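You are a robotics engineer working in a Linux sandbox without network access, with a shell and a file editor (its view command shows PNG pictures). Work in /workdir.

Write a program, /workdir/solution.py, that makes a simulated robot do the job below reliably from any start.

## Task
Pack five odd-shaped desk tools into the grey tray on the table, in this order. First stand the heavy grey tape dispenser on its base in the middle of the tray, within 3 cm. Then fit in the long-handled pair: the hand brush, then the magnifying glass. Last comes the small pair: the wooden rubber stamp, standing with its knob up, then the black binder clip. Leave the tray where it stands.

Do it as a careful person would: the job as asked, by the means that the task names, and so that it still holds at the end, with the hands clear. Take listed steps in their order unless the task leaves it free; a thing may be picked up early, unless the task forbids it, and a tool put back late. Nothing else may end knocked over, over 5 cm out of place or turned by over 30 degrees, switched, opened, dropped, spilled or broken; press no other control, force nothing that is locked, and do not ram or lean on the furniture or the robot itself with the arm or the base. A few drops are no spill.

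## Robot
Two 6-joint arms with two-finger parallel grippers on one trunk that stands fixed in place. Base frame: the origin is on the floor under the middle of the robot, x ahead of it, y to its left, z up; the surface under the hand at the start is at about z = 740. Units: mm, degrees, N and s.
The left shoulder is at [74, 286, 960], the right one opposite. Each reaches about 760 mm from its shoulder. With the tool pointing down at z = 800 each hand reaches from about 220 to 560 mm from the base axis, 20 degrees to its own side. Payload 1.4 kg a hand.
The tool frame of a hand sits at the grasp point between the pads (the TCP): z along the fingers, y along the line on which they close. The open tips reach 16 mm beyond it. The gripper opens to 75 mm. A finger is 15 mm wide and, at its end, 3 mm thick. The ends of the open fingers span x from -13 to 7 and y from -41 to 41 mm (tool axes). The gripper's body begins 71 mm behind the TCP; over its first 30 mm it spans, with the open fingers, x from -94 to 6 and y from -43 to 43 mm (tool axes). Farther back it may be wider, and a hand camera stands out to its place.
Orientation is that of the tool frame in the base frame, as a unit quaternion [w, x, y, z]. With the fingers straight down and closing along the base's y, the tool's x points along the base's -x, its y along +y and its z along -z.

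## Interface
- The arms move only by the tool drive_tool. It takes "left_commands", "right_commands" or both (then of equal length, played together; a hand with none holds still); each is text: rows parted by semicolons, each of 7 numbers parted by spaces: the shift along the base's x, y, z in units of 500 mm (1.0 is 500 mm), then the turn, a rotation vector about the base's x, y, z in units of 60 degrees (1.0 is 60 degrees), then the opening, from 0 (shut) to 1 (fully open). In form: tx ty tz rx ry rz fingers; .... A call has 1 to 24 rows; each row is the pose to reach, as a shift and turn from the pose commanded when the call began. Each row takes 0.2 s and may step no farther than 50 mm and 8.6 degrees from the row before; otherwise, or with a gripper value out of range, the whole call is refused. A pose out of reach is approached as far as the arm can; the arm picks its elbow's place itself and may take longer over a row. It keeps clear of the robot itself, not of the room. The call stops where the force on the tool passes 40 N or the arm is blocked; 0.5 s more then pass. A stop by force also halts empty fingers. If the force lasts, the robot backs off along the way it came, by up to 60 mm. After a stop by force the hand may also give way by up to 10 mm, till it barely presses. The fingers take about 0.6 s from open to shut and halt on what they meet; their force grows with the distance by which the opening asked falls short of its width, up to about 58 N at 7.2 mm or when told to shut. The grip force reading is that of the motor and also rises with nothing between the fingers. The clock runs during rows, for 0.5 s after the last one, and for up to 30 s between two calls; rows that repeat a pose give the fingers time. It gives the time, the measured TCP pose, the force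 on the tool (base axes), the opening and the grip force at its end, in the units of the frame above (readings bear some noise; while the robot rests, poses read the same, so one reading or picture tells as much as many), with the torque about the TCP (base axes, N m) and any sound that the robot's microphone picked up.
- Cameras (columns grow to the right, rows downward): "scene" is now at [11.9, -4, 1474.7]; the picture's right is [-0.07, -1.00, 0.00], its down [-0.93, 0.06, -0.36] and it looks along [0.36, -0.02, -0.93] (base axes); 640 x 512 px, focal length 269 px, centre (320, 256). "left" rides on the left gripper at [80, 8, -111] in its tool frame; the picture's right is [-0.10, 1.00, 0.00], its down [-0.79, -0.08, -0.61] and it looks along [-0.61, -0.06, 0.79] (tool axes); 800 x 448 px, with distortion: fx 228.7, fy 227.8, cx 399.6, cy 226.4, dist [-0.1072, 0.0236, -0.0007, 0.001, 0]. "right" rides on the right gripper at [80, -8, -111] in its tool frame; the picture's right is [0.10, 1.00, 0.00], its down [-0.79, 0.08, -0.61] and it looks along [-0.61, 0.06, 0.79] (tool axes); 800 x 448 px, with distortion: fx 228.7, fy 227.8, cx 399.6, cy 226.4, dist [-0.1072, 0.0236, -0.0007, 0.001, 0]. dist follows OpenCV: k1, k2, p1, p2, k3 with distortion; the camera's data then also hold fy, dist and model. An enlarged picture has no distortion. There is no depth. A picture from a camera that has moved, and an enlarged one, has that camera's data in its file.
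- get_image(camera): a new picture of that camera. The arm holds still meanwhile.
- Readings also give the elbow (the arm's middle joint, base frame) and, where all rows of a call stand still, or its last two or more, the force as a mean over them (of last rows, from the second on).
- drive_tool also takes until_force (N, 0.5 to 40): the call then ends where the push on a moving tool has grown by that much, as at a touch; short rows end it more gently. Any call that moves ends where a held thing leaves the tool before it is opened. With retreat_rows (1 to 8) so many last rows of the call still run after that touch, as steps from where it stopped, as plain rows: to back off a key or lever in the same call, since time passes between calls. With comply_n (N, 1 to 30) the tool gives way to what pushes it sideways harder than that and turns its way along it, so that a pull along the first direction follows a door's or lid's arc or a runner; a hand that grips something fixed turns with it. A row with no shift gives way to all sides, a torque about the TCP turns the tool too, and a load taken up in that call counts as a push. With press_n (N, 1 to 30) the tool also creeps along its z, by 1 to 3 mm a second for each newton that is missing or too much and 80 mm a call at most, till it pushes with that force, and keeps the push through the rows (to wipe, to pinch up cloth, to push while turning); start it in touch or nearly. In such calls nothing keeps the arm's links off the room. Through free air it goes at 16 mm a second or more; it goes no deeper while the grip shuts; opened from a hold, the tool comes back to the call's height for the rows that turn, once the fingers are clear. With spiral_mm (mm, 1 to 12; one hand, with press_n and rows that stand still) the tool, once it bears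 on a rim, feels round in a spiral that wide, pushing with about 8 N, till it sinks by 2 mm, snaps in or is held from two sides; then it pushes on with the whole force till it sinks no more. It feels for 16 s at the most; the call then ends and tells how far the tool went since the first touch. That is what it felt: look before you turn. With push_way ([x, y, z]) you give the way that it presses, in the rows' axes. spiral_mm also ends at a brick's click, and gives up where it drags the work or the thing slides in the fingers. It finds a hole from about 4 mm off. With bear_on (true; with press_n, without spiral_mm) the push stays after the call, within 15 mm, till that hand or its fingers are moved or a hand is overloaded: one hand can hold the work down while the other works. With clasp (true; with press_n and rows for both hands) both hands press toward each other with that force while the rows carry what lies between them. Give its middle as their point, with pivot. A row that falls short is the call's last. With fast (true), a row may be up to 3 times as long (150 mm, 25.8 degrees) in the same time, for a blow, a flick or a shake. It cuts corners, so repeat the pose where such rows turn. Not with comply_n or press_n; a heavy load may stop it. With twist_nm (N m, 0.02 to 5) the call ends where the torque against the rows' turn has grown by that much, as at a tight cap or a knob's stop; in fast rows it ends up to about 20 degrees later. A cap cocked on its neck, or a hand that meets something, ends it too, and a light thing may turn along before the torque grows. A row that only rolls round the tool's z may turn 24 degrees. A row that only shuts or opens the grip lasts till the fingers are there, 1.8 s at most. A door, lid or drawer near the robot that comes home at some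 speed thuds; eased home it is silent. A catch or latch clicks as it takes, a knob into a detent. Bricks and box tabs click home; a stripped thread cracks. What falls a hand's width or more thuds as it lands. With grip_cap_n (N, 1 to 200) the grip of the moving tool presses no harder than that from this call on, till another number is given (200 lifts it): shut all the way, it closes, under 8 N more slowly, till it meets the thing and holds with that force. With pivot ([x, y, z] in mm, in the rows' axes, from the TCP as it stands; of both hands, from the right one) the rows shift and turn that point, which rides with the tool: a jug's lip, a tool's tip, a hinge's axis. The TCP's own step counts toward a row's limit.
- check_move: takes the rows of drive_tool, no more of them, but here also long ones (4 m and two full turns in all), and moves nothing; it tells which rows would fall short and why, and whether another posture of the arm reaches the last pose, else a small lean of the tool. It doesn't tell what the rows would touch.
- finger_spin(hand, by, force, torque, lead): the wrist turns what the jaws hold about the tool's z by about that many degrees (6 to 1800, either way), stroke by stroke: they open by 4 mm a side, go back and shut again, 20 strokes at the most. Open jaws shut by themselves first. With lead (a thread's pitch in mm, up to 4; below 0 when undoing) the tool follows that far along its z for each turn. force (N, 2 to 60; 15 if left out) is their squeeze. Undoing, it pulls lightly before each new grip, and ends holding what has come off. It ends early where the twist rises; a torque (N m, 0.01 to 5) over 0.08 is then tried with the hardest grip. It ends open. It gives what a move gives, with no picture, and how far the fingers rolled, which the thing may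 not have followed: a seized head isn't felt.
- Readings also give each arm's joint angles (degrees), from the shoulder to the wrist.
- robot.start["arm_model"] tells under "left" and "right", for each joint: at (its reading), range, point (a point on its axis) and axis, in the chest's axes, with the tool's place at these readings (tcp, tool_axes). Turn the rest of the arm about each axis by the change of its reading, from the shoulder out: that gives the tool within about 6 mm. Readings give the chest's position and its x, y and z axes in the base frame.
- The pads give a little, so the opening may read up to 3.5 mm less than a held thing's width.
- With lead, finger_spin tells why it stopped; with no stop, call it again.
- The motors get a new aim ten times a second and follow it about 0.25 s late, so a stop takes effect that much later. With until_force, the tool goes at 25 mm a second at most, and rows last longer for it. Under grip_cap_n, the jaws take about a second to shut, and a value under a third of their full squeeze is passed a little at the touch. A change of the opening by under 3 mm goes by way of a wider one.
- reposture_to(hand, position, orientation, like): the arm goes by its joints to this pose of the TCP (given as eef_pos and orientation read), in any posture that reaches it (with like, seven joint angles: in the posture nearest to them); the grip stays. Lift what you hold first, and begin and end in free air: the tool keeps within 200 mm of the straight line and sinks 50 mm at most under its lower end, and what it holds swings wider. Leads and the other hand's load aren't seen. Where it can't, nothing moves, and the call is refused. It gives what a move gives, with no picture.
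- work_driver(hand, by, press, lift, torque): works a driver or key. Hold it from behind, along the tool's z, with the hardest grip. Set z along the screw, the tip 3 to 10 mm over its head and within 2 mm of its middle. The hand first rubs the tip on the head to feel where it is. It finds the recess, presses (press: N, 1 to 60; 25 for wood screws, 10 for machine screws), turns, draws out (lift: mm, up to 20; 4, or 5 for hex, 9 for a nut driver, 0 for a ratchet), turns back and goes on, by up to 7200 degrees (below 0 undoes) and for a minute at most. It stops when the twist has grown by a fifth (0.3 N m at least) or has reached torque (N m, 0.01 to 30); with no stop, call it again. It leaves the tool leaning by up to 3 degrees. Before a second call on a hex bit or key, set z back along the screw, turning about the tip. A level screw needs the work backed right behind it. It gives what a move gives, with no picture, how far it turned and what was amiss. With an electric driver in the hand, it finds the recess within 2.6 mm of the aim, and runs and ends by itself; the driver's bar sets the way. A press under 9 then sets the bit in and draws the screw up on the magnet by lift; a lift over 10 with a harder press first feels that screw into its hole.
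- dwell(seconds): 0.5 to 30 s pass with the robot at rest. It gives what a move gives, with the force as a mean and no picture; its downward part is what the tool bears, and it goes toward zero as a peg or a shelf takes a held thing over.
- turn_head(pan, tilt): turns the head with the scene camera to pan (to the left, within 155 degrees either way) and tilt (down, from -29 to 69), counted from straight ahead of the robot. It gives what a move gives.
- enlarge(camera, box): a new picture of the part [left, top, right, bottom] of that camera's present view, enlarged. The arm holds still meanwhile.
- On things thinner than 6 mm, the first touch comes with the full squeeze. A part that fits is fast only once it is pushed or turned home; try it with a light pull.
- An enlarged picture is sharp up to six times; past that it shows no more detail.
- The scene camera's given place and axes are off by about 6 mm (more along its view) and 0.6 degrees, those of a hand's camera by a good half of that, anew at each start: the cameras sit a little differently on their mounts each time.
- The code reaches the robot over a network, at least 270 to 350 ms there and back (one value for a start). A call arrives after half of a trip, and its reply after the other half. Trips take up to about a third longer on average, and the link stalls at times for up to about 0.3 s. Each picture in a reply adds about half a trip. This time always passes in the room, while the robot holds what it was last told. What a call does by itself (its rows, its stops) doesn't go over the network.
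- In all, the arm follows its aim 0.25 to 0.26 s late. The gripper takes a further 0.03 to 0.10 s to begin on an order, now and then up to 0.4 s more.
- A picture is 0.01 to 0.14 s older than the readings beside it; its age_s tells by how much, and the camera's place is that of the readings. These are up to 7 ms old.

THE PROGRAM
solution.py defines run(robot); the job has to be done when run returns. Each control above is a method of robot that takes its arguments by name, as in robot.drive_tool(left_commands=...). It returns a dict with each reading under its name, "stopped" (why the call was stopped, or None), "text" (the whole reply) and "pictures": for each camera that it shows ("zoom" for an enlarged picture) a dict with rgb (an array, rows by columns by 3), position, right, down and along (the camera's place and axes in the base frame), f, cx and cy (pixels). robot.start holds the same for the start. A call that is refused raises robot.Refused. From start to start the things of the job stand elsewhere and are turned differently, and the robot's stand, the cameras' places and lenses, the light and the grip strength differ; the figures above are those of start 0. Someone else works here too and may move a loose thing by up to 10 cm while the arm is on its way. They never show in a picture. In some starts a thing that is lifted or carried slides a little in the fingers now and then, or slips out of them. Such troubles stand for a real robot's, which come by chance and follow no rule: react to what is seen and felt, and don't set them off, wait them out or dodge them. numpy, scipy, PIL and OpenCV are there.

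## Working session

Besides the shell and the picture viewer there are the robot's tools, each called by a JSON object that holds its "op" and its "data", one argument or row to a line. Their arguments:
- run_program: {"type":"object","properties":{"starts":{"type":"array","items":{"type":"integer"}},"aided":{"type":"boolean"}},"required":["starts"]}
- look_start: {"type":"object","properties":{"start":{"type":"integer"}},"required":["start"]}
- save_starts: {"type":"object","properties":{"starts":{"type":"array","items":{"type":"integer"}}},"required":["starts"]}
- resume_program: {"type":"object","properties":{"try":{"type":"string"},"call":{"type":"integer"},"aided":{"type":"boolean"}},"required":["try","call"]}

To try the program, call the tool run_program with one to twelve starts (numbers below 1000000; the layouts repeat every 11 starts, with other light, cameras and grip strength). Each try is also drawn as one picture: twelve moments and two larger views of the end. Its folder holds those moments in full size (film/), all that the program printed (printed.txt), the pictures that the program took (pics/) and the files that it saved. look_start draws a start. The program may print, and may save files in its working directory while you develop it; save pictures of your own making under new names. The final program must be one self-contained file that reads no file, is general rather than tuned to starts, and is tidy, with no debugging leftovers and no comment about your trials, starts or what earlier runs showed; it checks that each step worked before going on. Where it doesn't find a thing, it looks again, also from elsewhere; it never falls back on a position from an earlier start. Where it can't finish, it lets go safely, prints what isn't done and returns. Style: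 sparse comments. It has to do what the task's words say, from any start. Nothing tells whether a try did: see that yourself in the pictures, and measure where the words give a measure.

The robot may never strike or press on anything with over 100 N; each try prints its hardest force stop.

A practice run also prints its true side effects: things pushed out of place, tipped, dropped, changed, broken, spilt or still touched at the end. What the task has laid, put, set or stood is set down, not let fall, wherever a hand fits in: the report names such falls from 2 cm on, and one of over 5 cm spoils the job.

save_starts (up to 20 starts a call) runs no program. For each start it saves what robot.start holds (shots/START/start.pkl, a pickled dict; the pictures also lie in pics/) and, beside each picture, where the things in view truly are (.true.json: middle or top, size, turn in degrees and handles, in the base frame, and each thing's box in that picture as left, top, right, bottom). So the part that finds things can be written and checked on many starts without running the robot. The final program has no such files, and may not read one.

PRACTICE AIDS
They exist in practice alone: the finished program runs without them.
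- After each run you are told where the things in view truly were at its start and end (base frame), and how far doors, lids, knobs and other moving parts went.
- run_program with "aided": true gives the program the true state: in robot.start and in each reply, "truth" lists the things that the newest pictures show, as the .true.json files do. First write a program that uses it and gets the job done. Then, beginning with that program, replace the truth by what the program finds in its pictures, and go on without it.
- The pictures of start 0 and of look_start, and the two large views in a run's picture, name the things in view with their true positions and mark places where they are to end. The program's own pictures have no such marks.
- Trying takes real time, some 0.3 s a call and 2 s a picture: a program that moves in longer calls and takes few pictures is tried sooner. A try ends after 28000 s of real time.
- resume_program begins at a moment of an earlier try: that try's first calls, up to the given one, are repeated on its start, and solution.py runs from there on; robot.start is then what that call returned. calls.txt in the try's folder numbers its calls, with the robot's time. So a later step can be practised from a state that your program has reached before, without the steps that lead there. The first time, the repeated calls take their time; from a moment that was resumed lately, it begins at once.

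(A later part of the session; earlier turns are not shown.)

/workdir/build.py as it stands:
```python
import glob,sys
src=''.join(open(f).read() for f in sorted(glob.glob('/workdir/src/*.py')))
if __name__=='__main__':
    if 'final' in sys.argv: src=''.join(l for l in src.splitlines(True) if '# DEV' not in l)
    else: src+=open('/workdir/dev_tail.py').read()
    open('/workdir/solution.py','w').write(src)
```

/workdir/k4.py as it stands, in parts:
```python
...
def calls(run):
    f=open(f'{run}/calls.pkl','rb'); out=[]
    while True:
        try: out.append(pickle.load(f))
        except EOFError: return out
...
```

{"op": "run_program", "data": {
  "starts": [125,136,158,159,169,170,180,181],
  "aided": true
}}

```text
start 125: the program ran to its end; ended at 277 s after 152 calls; force stops 0; side effects: none; picture: runs/030_start125/film.png
truly, at the start (base frame, mm): tape dispenser middle [516.0, -362.0, 776.0], turned -90.0 degrees; letter tray top [410.0, 17.0, 744.0], turned -90.0 degrees; hand brush middle [388.0, 195.0, 779.0], turned 0.0 degrees; magnifying glass middle [466.0, 372.0, 749.0], turned 153.0 degrees; rubber stamp middle [348.0, -391.0, 779.0], turned 38.0 degrees; binder clip middle [400.0, -166.0, 748.0], turned 112.0 degrees; letter tray middle [410.0, 17.0, 772.0], turned -90.0 degrees
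truly, at the end (base frame, mm): tape dispenser middle [535.0, -365.0, 776.0], turned -87.0 degrees; letter tray top [410.0, 17.0, 744.0], turned -90.0 degrees; hand brush middle [388.0, 195.0, 779.0], turned 0.0 degrees; magnifying glass middle [466.0, 372.0, 749.0], turned 153.0 degrees; rubber stamp middle [348.0, -391.0, 779.0], turned 38.0 degrees; binder clip middle [400.0, -166.0, 748.0], turned 112.0 degrees
truly, parts that move: right box latch turns from 0 (shut) to 120 (open) degrees: 120 at the start, 120 to 120 on the way, 120 at the end; left box latch turns from 0 (shut) to 120 (open) degrees: 120 at the start, 120 to 120 on the way, 120 at the end; lilac notebook cover turns from 0 (shut) to 185 (open) degrees: -0 at the start, -0 to -0 on the way, -0 at the end; four-sticker case lid turns from 0 (shut) to 175 (open) degrees: -0 at the start, -0 to -0 on the way, -0 at the end
['z26 roll7 held', 'z25 roll7 held', 'z25 roll7 held', 'z40 roll-7 held', 'z27 roll15 held']

start 136: the program ran to its end; ended at 281 s after 153 calls; force stops 0; side effects: none; picture: runs/030_start136/film.png
truly, at the start (base frame, mm): tape dispenser middle [516.0, -362.0, 776.0], turned -90.0 degrees; letter tray top [410.0, 17.0, 744.0], turned -90.0 degrees; hand brush middle [388.0, 195.0, 779.0], turned 0.0 degrees; magnifying glass middle [466.0, 372.0, 749.0], turned 153.0 degrees; rubber stamp middle [348.0, -391.0, 779.0], turned 38.0 degrees; binder clip middle [400.0, -166.0, 748.0], turned 112.0 degrees; letter tray middle [410.0, 17.0, 772.0], turned -90.0 degrees; pink notebook cover middle [654.0, 137.0, 785.0], turned to -0.0 degrees (shut 0.0, open 185.0); pink notebook middle [654.0, 139.0, 771.0], turned 4.0 degrees; left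 box latch middle [684.0, -113.0, 876.0], turned to 120.0 degrees (shut 0.0, open 120.0); lilac notebook cover middle [700.0, -51.0, 778.0], turned to -0.0 degrees (shut 0.0, open 185.0); lilac notebook middle [702.0, -50.0, 764.0], turned -111.0 degrees
truly, at the end (base frame, mm): tape dispenser middle [524.0, -366.0, 776.0], turned -87.0 degrees; letter tray top [410.0, 17.0, 744.0], turned -90.0 degrees; hand brush middle [388.0, 195.0, 779.0], turned 0.0 degrees; magnifying glass middle [466.0, 372.0, 749.0], turned 153.0 degrees; rubber stamp middle [348.0, -391.0, 779.0], turned 38.0 degrees; binder clip middle [400.0, -166.0, 748.0], turned 112.0 degrees
truly, parts that move: pink notebook cover turns from 0 (shut) to 185 (open) degrees: -0 at the start, -0 to -0 on the way, -0 at the end; left box latch turns from 0 (shut) to 120 (open) degrees: 120 at the start, 120 to 120 on the way, 120 at the end; lilac notebook cover turns from 0 (shut) to 185 (open) degrees: -0 at the start, -0 to -0 on the way, -0 at the end; right box latch turns from 0 (shut) to 120 (open) degrees: 120 at the start, 120 to 120 on the way, 120 at the end; four-sticker case lid turns from 0 (shut) to 175 (open) degrees: -0 at the start, -0 to -0 on the way, -0 at the end
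['z25 roll8 held', 'z25 roll8 held', 'z25 roll7 held', 'z25 roll7 held', 'z25 roll7 held']

start 158: the program ran to its end; ended at 274 s after 155 calls; force stops 0; side effects: none; picture: runs/030_start158/film.png
truly, at the start (base frame, mm): tape dispenser middle [516.0, -362.0, 776.0], turned -90.0 degrees; letter tray top [410.0, 17.0, 744.0], turned -90.0 degrees; hand brush middle [388.0, 195.0, 779.0], turned 0.0 degrees; magnifying glass middle [466.0, 372.0, 749.0], turned 153.0 degrees; rubber stamp middle [348.0, -391.0, 779.0], turned 38.0 degrees; binder clip middle [400.0, -166.0, 748.0], turned 112.0 degrees; letter tray middle [410.0, 17.0, 772.0], turned -90.0 degrees; pink notebook cover middle [654.0, 137.0, 785.0], turned to -0.0 degrees (shut 0.0, open 185.0); pink notebook middle [654.0, 139.0, 771.0], turned 4.0 degrees; left box latch middle [684.0, -113.0, 876.0], turned to 120.0 degrees (shut 0.0, open 120.0); storage box middle [684.0, -298.0, 822.0], turned -90.0 degrees; lilac notebook cover middle [700.0, -51.0, 778.0], turned to -0.0 degrees (shut 0.0, open 185.0)
truly, at the end (base frame, mm): tape dispenser middle [522.0, -370.0, 776.0], turned -89.0 degrees; letter tray top [410.0, 17.0, 744.0], turned -90.0 degrees; hand brush middle [388.0, 195.0, 779.0], turned 0.0 degrees; magnifying glass middle [466.0, 372.0, 749.0], turned 153.0 degrees; rubber stamp middle [348.0, -391.0, 779.0], turned 38.0 degrees; binder clip middle [400.0, -166.0, 748.0], turned 112.0 degrees
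truly, parts that move: pink notebook cover turns from 0 (shut) to 185 (open) degrees: -0 at the start, -0 to -0 on the way, -0 at the end; left box latch turns from 0 (shut) to 120 (open) degrees: 120 at the start, 120 to 120 on the way, 120 at the end; lilac notebook cover turns from 0 (shut) to 185 (open) degrees: -0 at the start, -0 to -0 on the way, -0 at the end; right box latch turns from 0 (shut) to 120 (open) degrees: 120 at the start, 120 to 120 on the way, 120 at the end; four-sticker case lid turns from 0 (shut) to 175 (open) degrees: -0 at the start, -0 to -0 on the way, -0 at the end
['z25 roll8 held', 'z25 roll8 held', 'z25 roll8 held', 'z25 roll8 held', 'z25 roll8 held']

start 159: the program ran to its end; ended at 239 s after 130 calls; force stops 0; side effects: tape dispenser was let fall 5 cm into its place; picture: runs/030_start159/film.png
truly, at the start (base frame, mm): tape dispenser middle [469.0, -364.0, 776.0], turned -90.0 degrees; letter tray top [360.0, 17.0, 744.0], turned -90.0 degrees; hand brush middle [339.0, 178.0, 779.0], turned -1.0 degrees; magnifying glass middle [368.0, 429.0, 749.0], turned 3.0 degrees; rubber stamp middle [311.0, -333.0, 779.0], turned -154.0 degrees; binder clip middle [386.0, -212.0, 748.0], turned -11.0 degrees; letter tray middle [360.0, 17.0, 772.0], turned -90.0 degrees; pink notebook cover middle [604.0, 137.0, 785.0], turned to -0.0 degrees (shut 0.0, open 185.0); left box latch middle [634.0, -113.0, 876.0], turned to 120.0 degrees (shut 0.0, open 120.0); pink notebook middle [604.0, 139.0, 771.0], turned 4.0 degrees; lilac notebook cover middle [650.0, -51.0, 778.0], turned to -0.0 degrees (shut 0.0, open 185.0); storage box middle [634.0, -298.0, 822.0], turned -90.0 degrees; lilac notebook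 middle [652.0, -50.0, 764.0], turned -111.0 degrees
truly, at the end (base frame, mm): tape dispenser middle [395.0, -410.0, 776.0], turned -84.0 degrees; letter tray top [360.0, 17.0, 744.0], turned -90.0 degrees; hand brush middle [339.0, 178.0, 779.0], turned -1.0 degrees; magnifying glass middle [368.0, 429.0, 749.0], turned 3.0 degrees; rubber stamp middle [311.0, -333.0, 779.0], turned -154.0 degrees; binder clip middle [386.0, -212.0, 748.0], turned -11.0 degrees; right box latch middle [634.0, -483.0, 876.0], turned to 120.0 degrees (shut 0.0, open 120.0)
truly, parts that move: pink notebook cover turns from 0 (shut) to 185 (open) degrees: -0 at the start, -0 to -0 on the way, -0 at the end; left box latch turns from 0 (shut) to 120 (open) degrees: 120 at the start, 120 to 120 on the way, 120 at the end; lilac notebook cover turns from 0 (shut) to 185 (open) degrees: -0 at the start, -0 to -0 on the way, -0 at the end; right box latch turns from 0 (shut) to 120 (open) degrees: 120 at the start, 120 to 120 on the way, 120 at the end; four-sticker case lid turns from 0 (shut) to 175 (open) degrees: -0 at the start, -0 to -0 on the way, -0 at the end
['z25 roll8 SLIP', 'z39 roll-0 SLIP', 'z25 roll-0 SLIP', 'z25 roll-0 held', 'z25 roll-0 held']

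start 169: the program ran to its end; ended at 246 s after 136 calls; force stops 0; side effects: none; picture: runs/030_start169/film.png
truly, at the start (base frame, mm): tape dispenser middle [516.0, -362.0, 776.0], turned -90.0 degrees; letter tray top [410.0, 17.0, 744.0], turned -90.0 degrees; hand brush middle [388.0, 195.0, 779.0], turned 0.0 degrees; magnifying glass middle [466.0, 372.0, 749.0], turned 153.0 degrees; rubber stamp middle [348.0, -391.0, 779.0], turned 38.0 degrees; binder clip middle [400.0, -166.0, 748.0], turned 112.0 degrees; letter tray middle [410.0, 17.0, 772.0], turned -90.0 degrees; pink notebook cover middle [654.0, 137.0, 785.0], turned to -0.0 degrees (shut 0.0, open 185.0); pink notebook middle [654.0, 139.0, 771.0], turned 4.0 degrees; right box latch middle [684.0, -483.0, 876.0], turned to 120.0 degrees (shut 0.0, open 120.0)
truly, at the end (base frame, mm): tape dispenser middle [518.0, -446.0, 776.0], turned -91.0 degrees; letter tray top [410.0, 17.0, 744.0], turned -90.0 degrees; hand brush middle [388.0, 195.0, 779.0], turned 0.0 degrees; magnifying glass middle [466.0, 372.0, 749.0], turned 153.0 degrees; rubber stamp middle [348.0, -391.0, 779.0], turned 38.0 degrees; binder clip middle [400.0, -166.0, 748.0], turned 112.0 degrees
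truly, parts that move: pink notebook cover turns from 0 (shut) to 185 (open) degrees: -0 at the start, -0 to -0 on the way, -0 at the end; right box latch turns from 0 (shut) to 120 (open) degrees: 120 at the start, 120 to 120 on the way, 120 at the end; left box latch turns from 0 (shut) to 120 (open) degrees: 120 at the start, 120 to 120 on the way, 120 at the end; lilac notebook cover turns from 0 (shut) to 185 (open) degrees: -0 at the start, -0 to -0 on the way, -0 at the end; four-sticker case lid turns from 0 (shut) to 175 (open) degrees: -0 at the start, -0 to -0 on the way, -0 at the end
['z25 roll8 held', 'z25 roll8 held', "the tape dispenser isn't where it was", 'z26 roll8 held', 'z25 roll8 held']

start 170: the program ran to its end; ended at 242 s after 135 calls; force stops 0; side effects: none; picture: runs/030_start170/film.png
truly, at the start (base frame, mm): tape dispenser middle [469.0, -364.0, 776.0], turned -90.0 degrees; letter tray top [360.0, 17.0, 744.0], turned -90.0 degrees; hand brush middle [339.0, 178.0, 779.0], turned -1.0 degrees; magnifying glass middle [368.0, 429.0, 749.0], turned 3.0 degrees; rubber stamp middle [311.0, -333.0, 779.0], turned -154.0 degrees; binder clip middle [386.0, -212.0, 748.0], turned -11.0 degrees; letter tray middle [360.0, 17.0, 772.0], turned -90.0 degrees; left box latch middle [634.0, -113.0, 876.0], turned to 120.0 degrees (shut 0.0, open 120.0); storage box middle [634.0, -298.0, 822.0], turned -90.0 degrees; lilac notebook cover middle [650.0, -51.0, 778.0], turned to -0.0 degrees (shut 0.0, open 185.0); pink notebook cover middle [604.0, 137.0, 785.0], turned to -0.0 degrees (shut 0.0, open 185.0); lilac notebook middle [652.0, -50.0, 764.0], turned -111.0 degrees; pink notebook middle [604.0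, 139.0, 771.0], turned 4.0 degrees
truly, at the end (base frame, mm): tape dispenser middle [404.0, -359.0, 776.0], turned -86.0 degrees; letter tray top [360.0, 17.0, 744.0], turned -90.0 degrees; hand brush middle [339.0, 178.0, 779.0], turned -1.0 degrees; magnifying glass middle [368.0, 429.0, 749.0], turned 3.0 degrees; rubber stamp middle [311.0, -333.0, 779.0], turned -154.0 degrees; binder clip middle [386.0, -212.0, 748.0], turned -11.0 degrees; right box latch middle [634.0, -483.0, 876.0], turned to 120.0 degrees (shut 0.0, open 120.0)
truly, parts that move: left box latch turns from 0 (shut) to 120 (open) degrees: 120 at the start, 120 to 120 on the way, 120 at the end; lilac notebook cover turns from 0 (shut) to 185 (open) degrees: -0 at the start, -0 to -0 on the way, -0 at the end; pink notebook cover turns from 0 (shut) to 185 (open) degrees: -0 at the start, -0 to -0 on the way, -0 at the end; right box latch turns from 0 (shut) to 120 (open) degrees: 120 at the start, 120 to 120 on the way, 120 at the end; four-sticker case lid turns from 0 (shut) to 175 (open) degrees: -0 at the start, -0 to -0 on the way, -0 at the end
['z25 roll8 held', 'z25 roll8 held', "the tape dispenser isn't where it was", 'z25 roll-0 held', 'z25 roll-0 held']

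start 180: the program ran to its end; ended at 253 s after 148 calls; force stops 0; side effects: none; picture: runs/030_start180/film.png
truly, at the start (base frame, mm): tape dispenser middle [516.0, -362.0, 776.0], turned -90.0 degrees; letter tray top [410.0, 17.0, 744.0], turned -90.0 degrees; hand brush middle [388.0, 195.0, 779.0], turned 0.0 degrees; magnifying glass middle [466.0, 372.0, 749.0], turned 153.0 degrees; rubber stamp middle [348.0, -391.0, 779.0], turned 38.0 degrees; binder clip middle [400.0, -166.0, 748.0], turned 112.0 degrees; letter tray middle [410.0, 17.0, 772.0], turned -90.0 degrees; pink notebook cover middle [654.0, 137.0, 785.0], turned to -0.0 degrees (shut 0.0, open 185.0); pink notebook middle [654.0, 139.0, 771.0], turned 4.0 degrees
truly, at the end (base frame, mm): tape dispenser middle [493.0, -360.0, 776.0], turned -90.0 degrees; letter tray top [410.0, 17.0, 744.0], turned -90.0 degrees; hand brush middle [388.0, 195.0, 779.0], turned 0.0 degrees; magnifying glass middle [466.0, 372.0, 749.0], turned 153.0 degrees; rubber stamp middle [348.0, -391.0, 779.0], turned 38.0 degrees; binder clip middle [400.0, -166.0, 748.0], turned 112.0 degrees
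truly, parts that move: pink notebook cover turns from 0 (shut) to 185 (open) degrees: -0 at the start, -0 to -0 on the way, -0 at the end; right box latch turns from 0 (shut) to 120 (open) degrees: 120 at the start, 120 to 120 on the way, 120 at the end; left box latch turns from 0 (shut) to 120 (open) degrees: 120 at the start, 120 to 120 on the way, 120 at the end; lilac notebook cover turns from 0 (shut) to 185 (open) degrees: -0 at the start, -0 to -0 on the way, -0 at the end; four-sticker case lid turns from 0 (shut) to 175 (open) degrees: -0 at the start, -0 to -0 on the way, -0 at the end
['z25 roll8 SLIP', 'z38 roll0 held', 'z38 roll0 held', 'z38 roll0 held', 'z38 roll0 held']

start 181: the program ran to its end; ended at 242 s after 134 calls; force stops 0; side effects: none; picture: runs/030_start181/film.png
truly, at the start (base frame, mm): tape dispenser middle [469.0, -364.0, 776.0], turned -90.0 degrees; letter tray top [360.0, 17.0, 744.0], turned -90.0 degrees; hand brush middle [339.0, 178.0, 779.0], turned -1.0 degrees; magnifying glass middle [368.0, 429.0, 749.0], turned 3.0 degrees; rubber stamp middle [311.0, -333.0, 779.0], turned -154.0 degrees; binder clip middle [386.0, -212.0, 748.0], turned -11.0 degrees; letter tray middle [360.0, 17.0, 772.0], turned -90.0 degrees; pink notebook cover middle [604.0, 137.0, 785.0], turned to -0.0 degrees (shut 0.0, open 185.0); pink notebook middle [604.0, 139.0, 771.0], turned 4.0 degrees; right box latch middle [634.0, -483.0, 876.0], turned to 120.0 degrees (shut 0.0, open 120.0); left box latch middle [634.0, -113.0, 876.0], turned to 120.0 degrees (shut 0.0, open 120.0); lilac notebook cover middle [650.0, -51.0, 778.0], turned to -0.0 degrees (shut 0.0, open 185.0); lilac notebook middle [652.0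, -50.0, 764.0], turned -111.0 degrees
truly, at the end (base frame, mm): tape dispenser middle [426.0, -355.0, 776.0], turned -89.0 degrees; letter tray top [360.0, 17.0, 744.0], turned -90.0 degrees; hand brush middle [339.0, 178.0, 779.0], turned -1.0 degrees; magnifying glass middle [368.0, 429.0, 749.0], turned 3.0 degrees; rubber stamp middle [311.0, -333.0, 779.0], turned -154.0 degrees; binder clip middle [386.0, -212.0, 748.0], turned -11.0 degrees; right box latch middle [634.0, -483.0, 876.0], turned to 120.0 degrees (shut 0.0, open 120.0)
truly, parts that move: pink notebook cover turns from 0 (shut) to 185 (open) degrees: -0 at the start, -0 to -0 on the way, -0 at the end; right box latch turns from 0 (shut) to 120 (open) degrees: 120 at the start, 120 to 120 on the way, 120 at the end; left box latch turns from 0 (shut) to 120 (open) degrees: 120 at the start, 120 to 120 on the way, 120 at the end; lilac notebook cover turns from 0 (shut) to 185 (open) degrees: -0 at the start, -0 to -0 on the way, -0 at the end; four-sticker case lid turns from 0 (shut) to 175 (open) degrees: -0 at the start, -0 to -0 on the way, -0 at the end
['z25 roll8 held', 'z25 roll8 held', "the tape dispenser isn't where it was", 'z39 roll-0 held', 'z39 roll-0 held']
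```

```bash
cd /workdir && grep -v "unmoved\|route\| tray \|option\|settled\|error \|observe\|target\|mount" runs/030_start159/log.txt | cut -c1-170; python - <<'E'
import pickle
def load(p):
    f=open(p,'rb')
    while True:
        try: yield pickle.load(f)
        except EOFError: return
for k,name,kw,r in load(f'runs/030_start159/calls.pkl'):
    if name=='drive_tool' and 'right_commands' in kw and (r['right_gripper_force']>10):
        print(' ',k,len(kw['right_commands'].split(';')),r['t'],r['right_eef_pos'],r['right_ft_force'],r['right_gripper_width'],r['right_gripper_force'],(r['stopped'] or '')[:20],[(x,r[x]) for x in r if not x.startswith(('left','right','chest','head')) and x not in('t','stopped')])
E
```

```text
[1 4s] move l [200.2 520.1 960. ] left [ 0.9 -1.5  0.3] [-0.5 -0.7 -0.5] sag [-0.1 -0.3  0.1  0.1 -0.8 -0.6]
[2 6s] move r [ 200.  -519.9  960. ] left [1.8 1.9 0.4] [ 0.5 -0.7 -0. ] sag [ 0.  -0.2 -0.   0.1 -0.8  0. ]
[6 8s] crate 0.39 [ 632.1 -287.2  739.7] 89.93
[7 8s] find tape dispenser 0.74 [ 106.8 -379.1   -0.3] yaw -90 tilt 0 | true [ 109. -381.   36.] yaw -90 tilt 0
[8 8s] find hand brush 0.75 [-19.6 161.4  -0.1] yaw -0 tilt 0 | true [-21. 161.  39.] yaw -1 tilt 0
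[9 8s] find magnifying glass 0.85 [  9.7 414.5   0.8] yaw 3 tilt 0 | true [  8. 412.   9.] yaw 3 tilt 0
[10 8s] find rubber stamp 0.83 [ -49.7 -349.    -0. ] yaw 25 tilt 0 | true [ -49. -350.   39.] yaw -154 tilt 0
[12 8s] find binder clip 0.75 [  24.7 -228.7   -0. ] yaw -11 tilt 0 | true [  26. -229.    8.] yaw -11 tilt 0
[18 8s] plan tape dispenser right (c8.0 p[ 467.3 -350.2  765.2] yaw-88 lean12 roll8 open75 tilt15)
[19 54s] move r [ 441.5 -351.   861.8] left [ 1.9 -4.9  0.1] [-0.6 -0.1 -0.3] sag [-0.2 -0.  -0.2 -0.1 -0.3 -0.2]
[21 57s] move r [ 450.1 -353.6  836.7] left [ 1.5  3.3 -0.5] [0.3 0.1 0.2] sag [-0.1  0.1 -0.4  0.2 -0.5 -0.2]
[23 61s] move r [ 459.9 -354.5  794.3] left [ 1.7  2.6 -0.5] [-0.4 -0.2  0.2] sag [ 0.1  0.  -0.1 -0.2 -0.2 -0.2]
[24 62s] move r [ 464.6 -354.3  776.9] left [-0.8 -0.8 -0.3] [ 0.1  0.1 -0.2] sag [-0.1  0.  -0.1 -0.2 -0.3 -0.2]
[25 64s] move r [ 467.7 -354.2  765.3] left [-0.2 -0.3 -0.5] [-0.1  0.2 -0.2] sag [-0.1  0.2 -0.3  0.1 -0.1  0. ]
[25 64s] at grasp [ 0.2  0.2 -0.5] [-0.3  0.1 -0.1]
[27 67s] grip 58.90 60.64
[29 71s] STOPPED stopped in row 10 (right hand): the held thing left the tool; the commanded pose is now the measured one
[32 79s] move r [ 200.  -519.9  960. ] left [ 0.1  0.8 -0.8] [-0.3  0.   0.1] sag [ 0.2 -0.2  0.3 -0.4  0.2 -0.2]
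[35 79s] find tape dispenser 0.73 [  81.2 -392.4   -0.5] yaw -104 tilt 0 | true [  83. -395.   36.] yaw -104 tilt 0
[37 79s] plan tape dispenser right (c2.6 p[ 438.4 -378.4  779. ] yaw-104 lean10 roll-0 open75 tilt0)
[38 90s] move r [ 438.4 -378.4  879. ] left [ 0.8 -0.8 -0. ] [-0.1  0.1 -0.6] sag [ 0.2 -0.  -0.1 -0.2  0.3  0.4]
[40 92s] move r [ 441.2 -377.8  839. ] left [0.3 2.4 0.7] [0.3 0.3 0.3] sag [ 0.1 -0.1 -0.2  0.3  0.1 -0.1]
[42 96s] move r [ 440.6 -378.8  808.9] left [2.8 2.  0.4] [ 0.1 -0.4 -0.2] sag [ 0.1 -0.2 -0.2  0.2 -0.   0.2]
[43 97s] move r [ 440.6 -378.8  790.9] left [-2.  -0.  -1.9] [-0.   0.3  0.3] sag [ 0.1 -0.1  0.1  0.   0.1 -0.1]
[44 98s] move r [ 440.6 -378.8  778.9] left [ 1.2 -0.6  0.6] [-0.  -0.1 -0.1] sag [ 0.  -0.  -0.2  0.2  0.  -0.1]
[44 98s] at grasp [ 0.4 -1.3  0.5] [ 0.1 -0.  -0.1]
[46 102s] grip 57.90 56.60
[49 106s] STOPPED stopped in row 1 (right hand): the held thing left the tool; the commanded pose is now the measured one
[52 114s] move r [ 200.  -519.9  960. ] left [-0.5 -0.4 -2. ] [ 0.2 -0.1 -0.2] sag [-0.1  0.1  0.  -0.3 -0.   0.1]
[55 114s] find tape dispenser 0.77 [  52.9 -418.9   -0.5] yaw -90 tilt 0 | true [  55. -421.   36.] yaw -90 tilt 0
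[57 114s] plan tape dispenser right (c2.0 p[ 413.2 -393.6  765.1] yaw-90 lean10 roll-0 open75 tilt8)
[58 123s] move r [ 399.2 -393.6  864.1] left [-0.1  1.2  1.3] [-0.1  0.2  0.1] sag [ 0.1 -0.  -0.2  0.1  0.1  0.2]
[60 126s] move r [ 405.4 -393.5  838.3] left [ 0.7  3.  -2. ] [0.3 0.1 0. ] sag [ 0.1  0.2 -0.1  0.1 -0.1  0.3]
[62 129s] move r [ 411.5 -393.2  794.8] left [1.7 0.6 0.7] [-0.1 -0.2  0.1] sag [-0.  -0.  -0.2  0.1 -0.   0.1]
[63 131s] move r [ 414.  -393.2  777. ] left [ 0.2  0.2 -0.8] [ 0.  -0.1 -0.2] sag [-0.   0.  -0.  -0.2 -0.   0.3]
[64 132s] move r [ 415.7 -393.2  765.1] left [ 0.3 -0.5  0.3] [0.1 0.1 0.3] sag [-0.1  0.2 -0.4  0.1 -0.1 -0. ]
[64 132s] at grasp [ 0.6 -0.3  0.2] [-0.1 -0.1  0.3]
[66 135s] grip 57.80 56.60
[68 139s] STOPPED stopped in row 8 (right hand): the held thing left the tool; the commanded pose is now the measured one
[71 146s] move r [ 200.  -519.9  960. ] left [ 0.1 -1.   0.2] [-0.3 -0.2  0.1] sag [ 0.  -0.   0.1 -0.3 -0.  -0.2]
[74 146s] find tape dispenser 0.80 [  37.4 -422.8   -0.4] yaw -84 tilt 1 | true [  39. -425.   36.] yaw -84 tilt 0
[76 146s] plan tape dispenser right (c1.8 p[ 397.8 -397.3  764.8] yaw-84 lean20 roll-0 open75 tilt-8)
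[77 156s] move r [ 411.6 -395.9  863.8] left [ 0.9 -0.5  0.4] [-0.  -0.  -0.3] sag [-0.   0.2 -0.3  0.  -0.   0.1]
[79 159s] move r [ 408.9 -396.9  838.4] left [-0.2  1.4 -0.1] [ 0.1  0.  -0.1] sag [-0.1 -0.2  0.  -0.  -0.1  0. ]
[81 162s] move r [ 402.5 -398.3  794.5] left [ 0.9  2.2 -2. ] [-0.   0.1  0.1] sag [-0.   0.   0.1 -0.2  0.1  0. ]
[82 164s] move r [ 400.  -398.6  776.7] left [ 0.4 -0.   1.2] [-0.1  0.1  0.2] sag [ 0.  -0.1 -0.1  0.1  0.2 -0.1]
[83 165s] move r [ 398.4 -398.7  764.8] left [ 0.3  0.7 -0.2] [ 0.4 -0.2 -0. ] sag [-0.1 -0.1 -0.  -0.1 -0.3 -0.1]
[83 165s] at grasp [-0.7 -0.3  0.1] [ 0.2 -0.4 -0.1]
[85 168s] grip 57.90 56.60
[87 171s] move r [ 412.2 -397.4  863.8] left [ 5.2 -0.3 12.8] [-1.  -1.6  0.5] sag [ 0.1 -2.  -0.6  0.6  0.7 -0.3]
[88 172s] move r [ 412.2 -397.4  863.8] left [ 0.4 -0.8 -1. ] [ 0.2  0.1 -0.1] sag [-0.1 -1.7 -0.9  0.7  0.6 -0.3]
[89 172s] held 0.69 326.19 [-0.1 -0.   0.1  0.  -0.1  0. ] 0.69
[90 176s] move r [ 399.9 -399.6  776.4] left [ 1.7  1.4 -2.1] [ 0.  -0.4 -0.3] sag [-0.1 -1.6 -0.8  0.1  0.5  0. ]
[91 178s] move r [ 398.3 -399.7  772.5] left [2.1 0.6 0.3] [ 0.1 -0.4  0.1] sag [-0.  -1.6 -0.9 -0.2  0.3  0. ]
[92 179s] move r [ 398.3 -399.7  768.5] left [-0.  -0.9 -1.7] [ 0.1  0.  -0.3] sag [-0.2 -1.2 -0.9 -0.3  0.3  0.2]
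[93 180s] move r [ 398.3 -399.7  764.5] left [ 1.   0.8 -0.3] [ 0.1 -0.   0.3] sag [-0.  -1.1 -1.1 -0.4  0.2  0. ]
[94 181s] move r [ 398.3 -399.7  760.5] left [ 0.3 -0.1 -3.8] [-0.  -0.  -0.1] sag [-0.  -0.5 -1.  -1.   0.2  0.1]
[95 182s] move r [ 398.3 -399.7  756.5] left [ 0.1 -0.5 -7.5] [ 0.  -0.2  0. ] sag [-0.1  0.6 -0.6 -2.7  0.1 -0. ]
[99 189s] move r [ 409.9 -398.8  854.2] left [0.2 0.5 0.9] [ 0.1 -0.2  0.2] sag [-0.  -0.4  0.1 -0.2 -0.1 -0.2]
[100 193s] move r [ 200.  -519.9  960. ] left [-0.2 -0.2 -0.6] [ 0.2  0.3 -0. ] sag [-0.  -0.1 -0.  -0.1  0.  -0.2]
[104 193s] plan tape dispenser right (c1.8 p[ 396.1 -398.1  764.7] yaw-85 lean19 roll-0 open75 tilt-8)
[105 200s] move r [ 410.  -396.8  863.7] left [ 0.4 -0.6  0.6] [-0.  -0.2 -0.1] sag [-0.1 -0.2 -0.  -0.1 -0.  -0.1]
[107 203s] move r [ 407.2 -397.5  838.2] left [-0.6  1.4 -1. ] [-0.1  0.4  0. ] sag [-0.1 -0.1 -0.1  0.1  0.2 -0.1]
[109 206s] move r [ 401.  -399.   794.4] left [ 1.2  2.5 -1. ] [ 0.3 -0.  -0.2] sag [-0.  -0.  -0.1  0.2  0.   0.2]
[110 208s] move r [ 398.5 -399.2  776.5] left [1.4 0.3 0.7] [-0.1 -0.1  0.2] sag [ 0.1 -0.  -0.3  0.2  0.1  0.1]
[111 209s] move r [ 396.8 -399.4  764.7] left [-0.5 -0.1 -0.7] [ 0.  -0.2 -0.1] sag [ 0.  -0.1  0.  -0.2 -0.   0.2]
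[111 209s] at grasp [-0.1  0.5 -0.7] [ 0.1 -0.  -0.1]
[113 212s] grip 57.90 56.60
[115 216s] move r [ 410.7 -398.2  863.7] left [ 4.9  0.1 13.7] [-0.7 -1.4  0.3] sag [-0.  -1.9 -1.1  1.2  0.6 -0.4]
[116 217s] move r [ 410.7 -398.2  863.7] left [ 0.6 -0.5 -1.1] [-0.1 -0.2  0.1] sag [-0.1 -1.8 -0.9  0.7  0.6 -0.5]
[117 217s] held 0.68 322.87 [-0.1 -0.   0.1  0.  -0.1  0. ] 0.68
[118 220s] move r [ 398.3 -399.5  776.4] left [ 0.1  2.9 -2.9] [ 0.1 -0.3 -0.2] sag [-0.  -1.8 -0.3 -0.   0.5 -0.1]
[119 222s] move r [ 396.6 -399.7  772.5] left [ 3.2 -0.6  1.7] [-0.1 -0.7  0.1] sag [-0.  -2.  -0.4 -0.4  0.3 -0.2]
[120 223s] move r [ 396.6 -399.7  768.5] left [ 1.   0.2 -1.6] [-0.2  0.   0.1] sag [ 0.1 -1.7 -0.6 -0.7  0.5 -0.1]
[121 224s] move r [ 396.6 -399.7  764.5] left [ 1.  -0.2 -0.4] [ 0.3 -0.2 -0.3] sag [-0.1 -1.5 -0.8 -0.7  0.2  0. ]
[122 225s] move r [ 396.6 -399.7  760.5] left [ 0.8  1.1 -4.2] [0.1 0.1 0.1] sag [ 0.1 -0.7 -0.9 -1.2  0.1  0.2]
[123 226s] move r [ 396.6 -399.7  756.5] left [ 0.4 -0.4 -7.9] [ 0.  -0.  -0.2] sag [ 0.1  0.6 -0.7 -2.7  0.1  0.3]
[127 233s] move r [ 407.9 -399.9  854.2] left [1.8 0.3 0.4] [ 0.2 -0.4 -0. ] sag [ 0.  -0.1 -0.2 -0.1 -0.  -0. ]
[128 238s] move r [ 200.  -519.9  960. ] left [-0.4  0.7 -0.2] [ 0.2 -0.  -0. ] sag [-0.  -0.1 -0.1  0.  -0.2 -0. ]
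[130 238s] end; real 356.73 cpu 64.69
  27 3 66.9 [466.4, -360.3, 761.7] [-3.1, 1.4, 0.5] 58.9 50.3  []
  29 10 71.3 [446.3, -363.9, 858.7] [0.5, -0.2, 0.3] 0.0 38.6 stopped in row 10 (r [('stopped in row 10 (right hand)', 'the held thing left the tool; the commanded pose is now the measured one')]
  30 3 72.9 [446.0, -363.4, 858.7] [-5.4, 0.9, -0.1] 0.0 39.0  []
  46 3 101.6 [437.4, -384.4, 774.4] [0.5, -1.9, 0.2] 57.9 50.7  []
  48 8 105.2 [436.6, -387.3, 876.6] [2.3, -0.2, -1.5] 0.0 39.1  []
  49 3 106.2 [436.6, -387.1, 876.3] [-0.6, 0.5, -0.2] 0.0 39.9 stopped in row 1 (ri [('stopped in row 1 (right hand)', 'the held thing left the tool; the commanded pose is now the measured one')]
  50 3 107.7 [435.3, -387.0, 876.3] [-3.3, 0.9, -1.7] 0.0 39.7  []
  66 3 135.0 [412.7, -398.1, 760.5] [0.6, -0.5, 0.5] 57.8 50.7  []
  68 8 138.9 [402.4, -401.1, 859.5] [0.1, 0.0, 0.2] 0.0 39.5 stopped in row 8 (ri [('stopped in row 8 (right hand)', 'the held thing left the tool; the commanded pose is now the measured one')]
  69 3 140.4 [402.7, -400.5, 859.5] [0.7, -1.2, 0.2] 0.0 38.4  []
  85 3 168.0 [395.8, -406.4, 761.0] [-0.3, 0.2, 0.3] 57.9 51.2  []
  87 8 171.1 [405.5, -404.2, 849.1] [0.4, -1.0, -8.6] 57.9 51.2  []
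  88 1 172.2 [410.4, -403.8, 862.6] [6.2, -1.2, -8.0] 57.9 50.9  []
  90 10 176.2 [395.9, -407.7, 775.6] [4.2, 0.1, -5.6] 57.9 51.3  []
  91 2 177.5 [393.8, -407.0, 768.8] [6.6, -0.6, -9.8] 57.9 51.0  []
  92 1 178.6 [395.9, -405.6, 766.7] [-0.9, 0.3, -2.5] 57.9 51.4  []
  93 1 179.6 [394.8, -407.2, 761.3] [-3.4, 1.0, -2.1] 57.9 51.2  []
  94 1 180.7 [395.5, -406.3, 760.8] [-6.0, 1.1, 0.6] 57.9 51.3  []
  95 1 181.8 [395.7, -405.9, 760.5] [-6.1, 1.3, 6.7] 57.9 51.3  []
  96 3 183.3 [395.1, -406.6, 761.0] [-0.9, 1.0, -1.0] 57.9 50.8  []
  113 3 212.5 [394.1, -406.4, 761.1] [-1.1, 1.9, 0.2] 57.9 51.3  []
  115 8 215.6 [404.1, -405.4, 848.2] [-2.3, 0.1, -8.6] 57.9 51.0  []
  116 1 216.6 [408.5, -404.9, 862.7] [4.7, -0.9, -7.5] 57.9 50.6  []
  118 10 220.4 [395.8, -409.2, 776.5] [7.4, -1.5, -8.6] 57.9 51.3  []
  119 2 221.7 [391.0, -405.8, 767.6] [4.7, -2.0, -7.6] 57.9 50.9  []
  120 1 222.8 [393.1, -406.6, 766.7] [-1.0, 1.8, -3.4] 57.9 50.7  []
  121 1 223.9 [393.1, -406.2, 761.6] [-3.2, -0.3, -1.7] 57.9 51.3  []
  122 1 225.0 [393.3, -407.5, 761.3] [1.5, -1.0, 1.2] 57.9 50.6  []
  123 1 226.1 [393.7, -406.0, 761.0] [-7.3, 0.7, 6.0] 57.9 50.3  []
  124 3 227.7 [392.9, -407.2, 761.2] [-1.9, 0.7, -0.9] 57.9 51.4  []
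```

```bash
cd /workdir && cp -r src src_v6 && python build.py final && cp solution.py final_v6.py && diff final_v5.py final_v6.py; python -m py_compile solution.py && tail -3 solution.py
```

```text
792c792
<         out = unit(np.cross(along, np.cross(centre - self.points[0], UP)))
---
>         out = unit(np.cross(along, np.cross(UP, centre - self.points[0])))

def run(robot):
    Job(robot).run()
```

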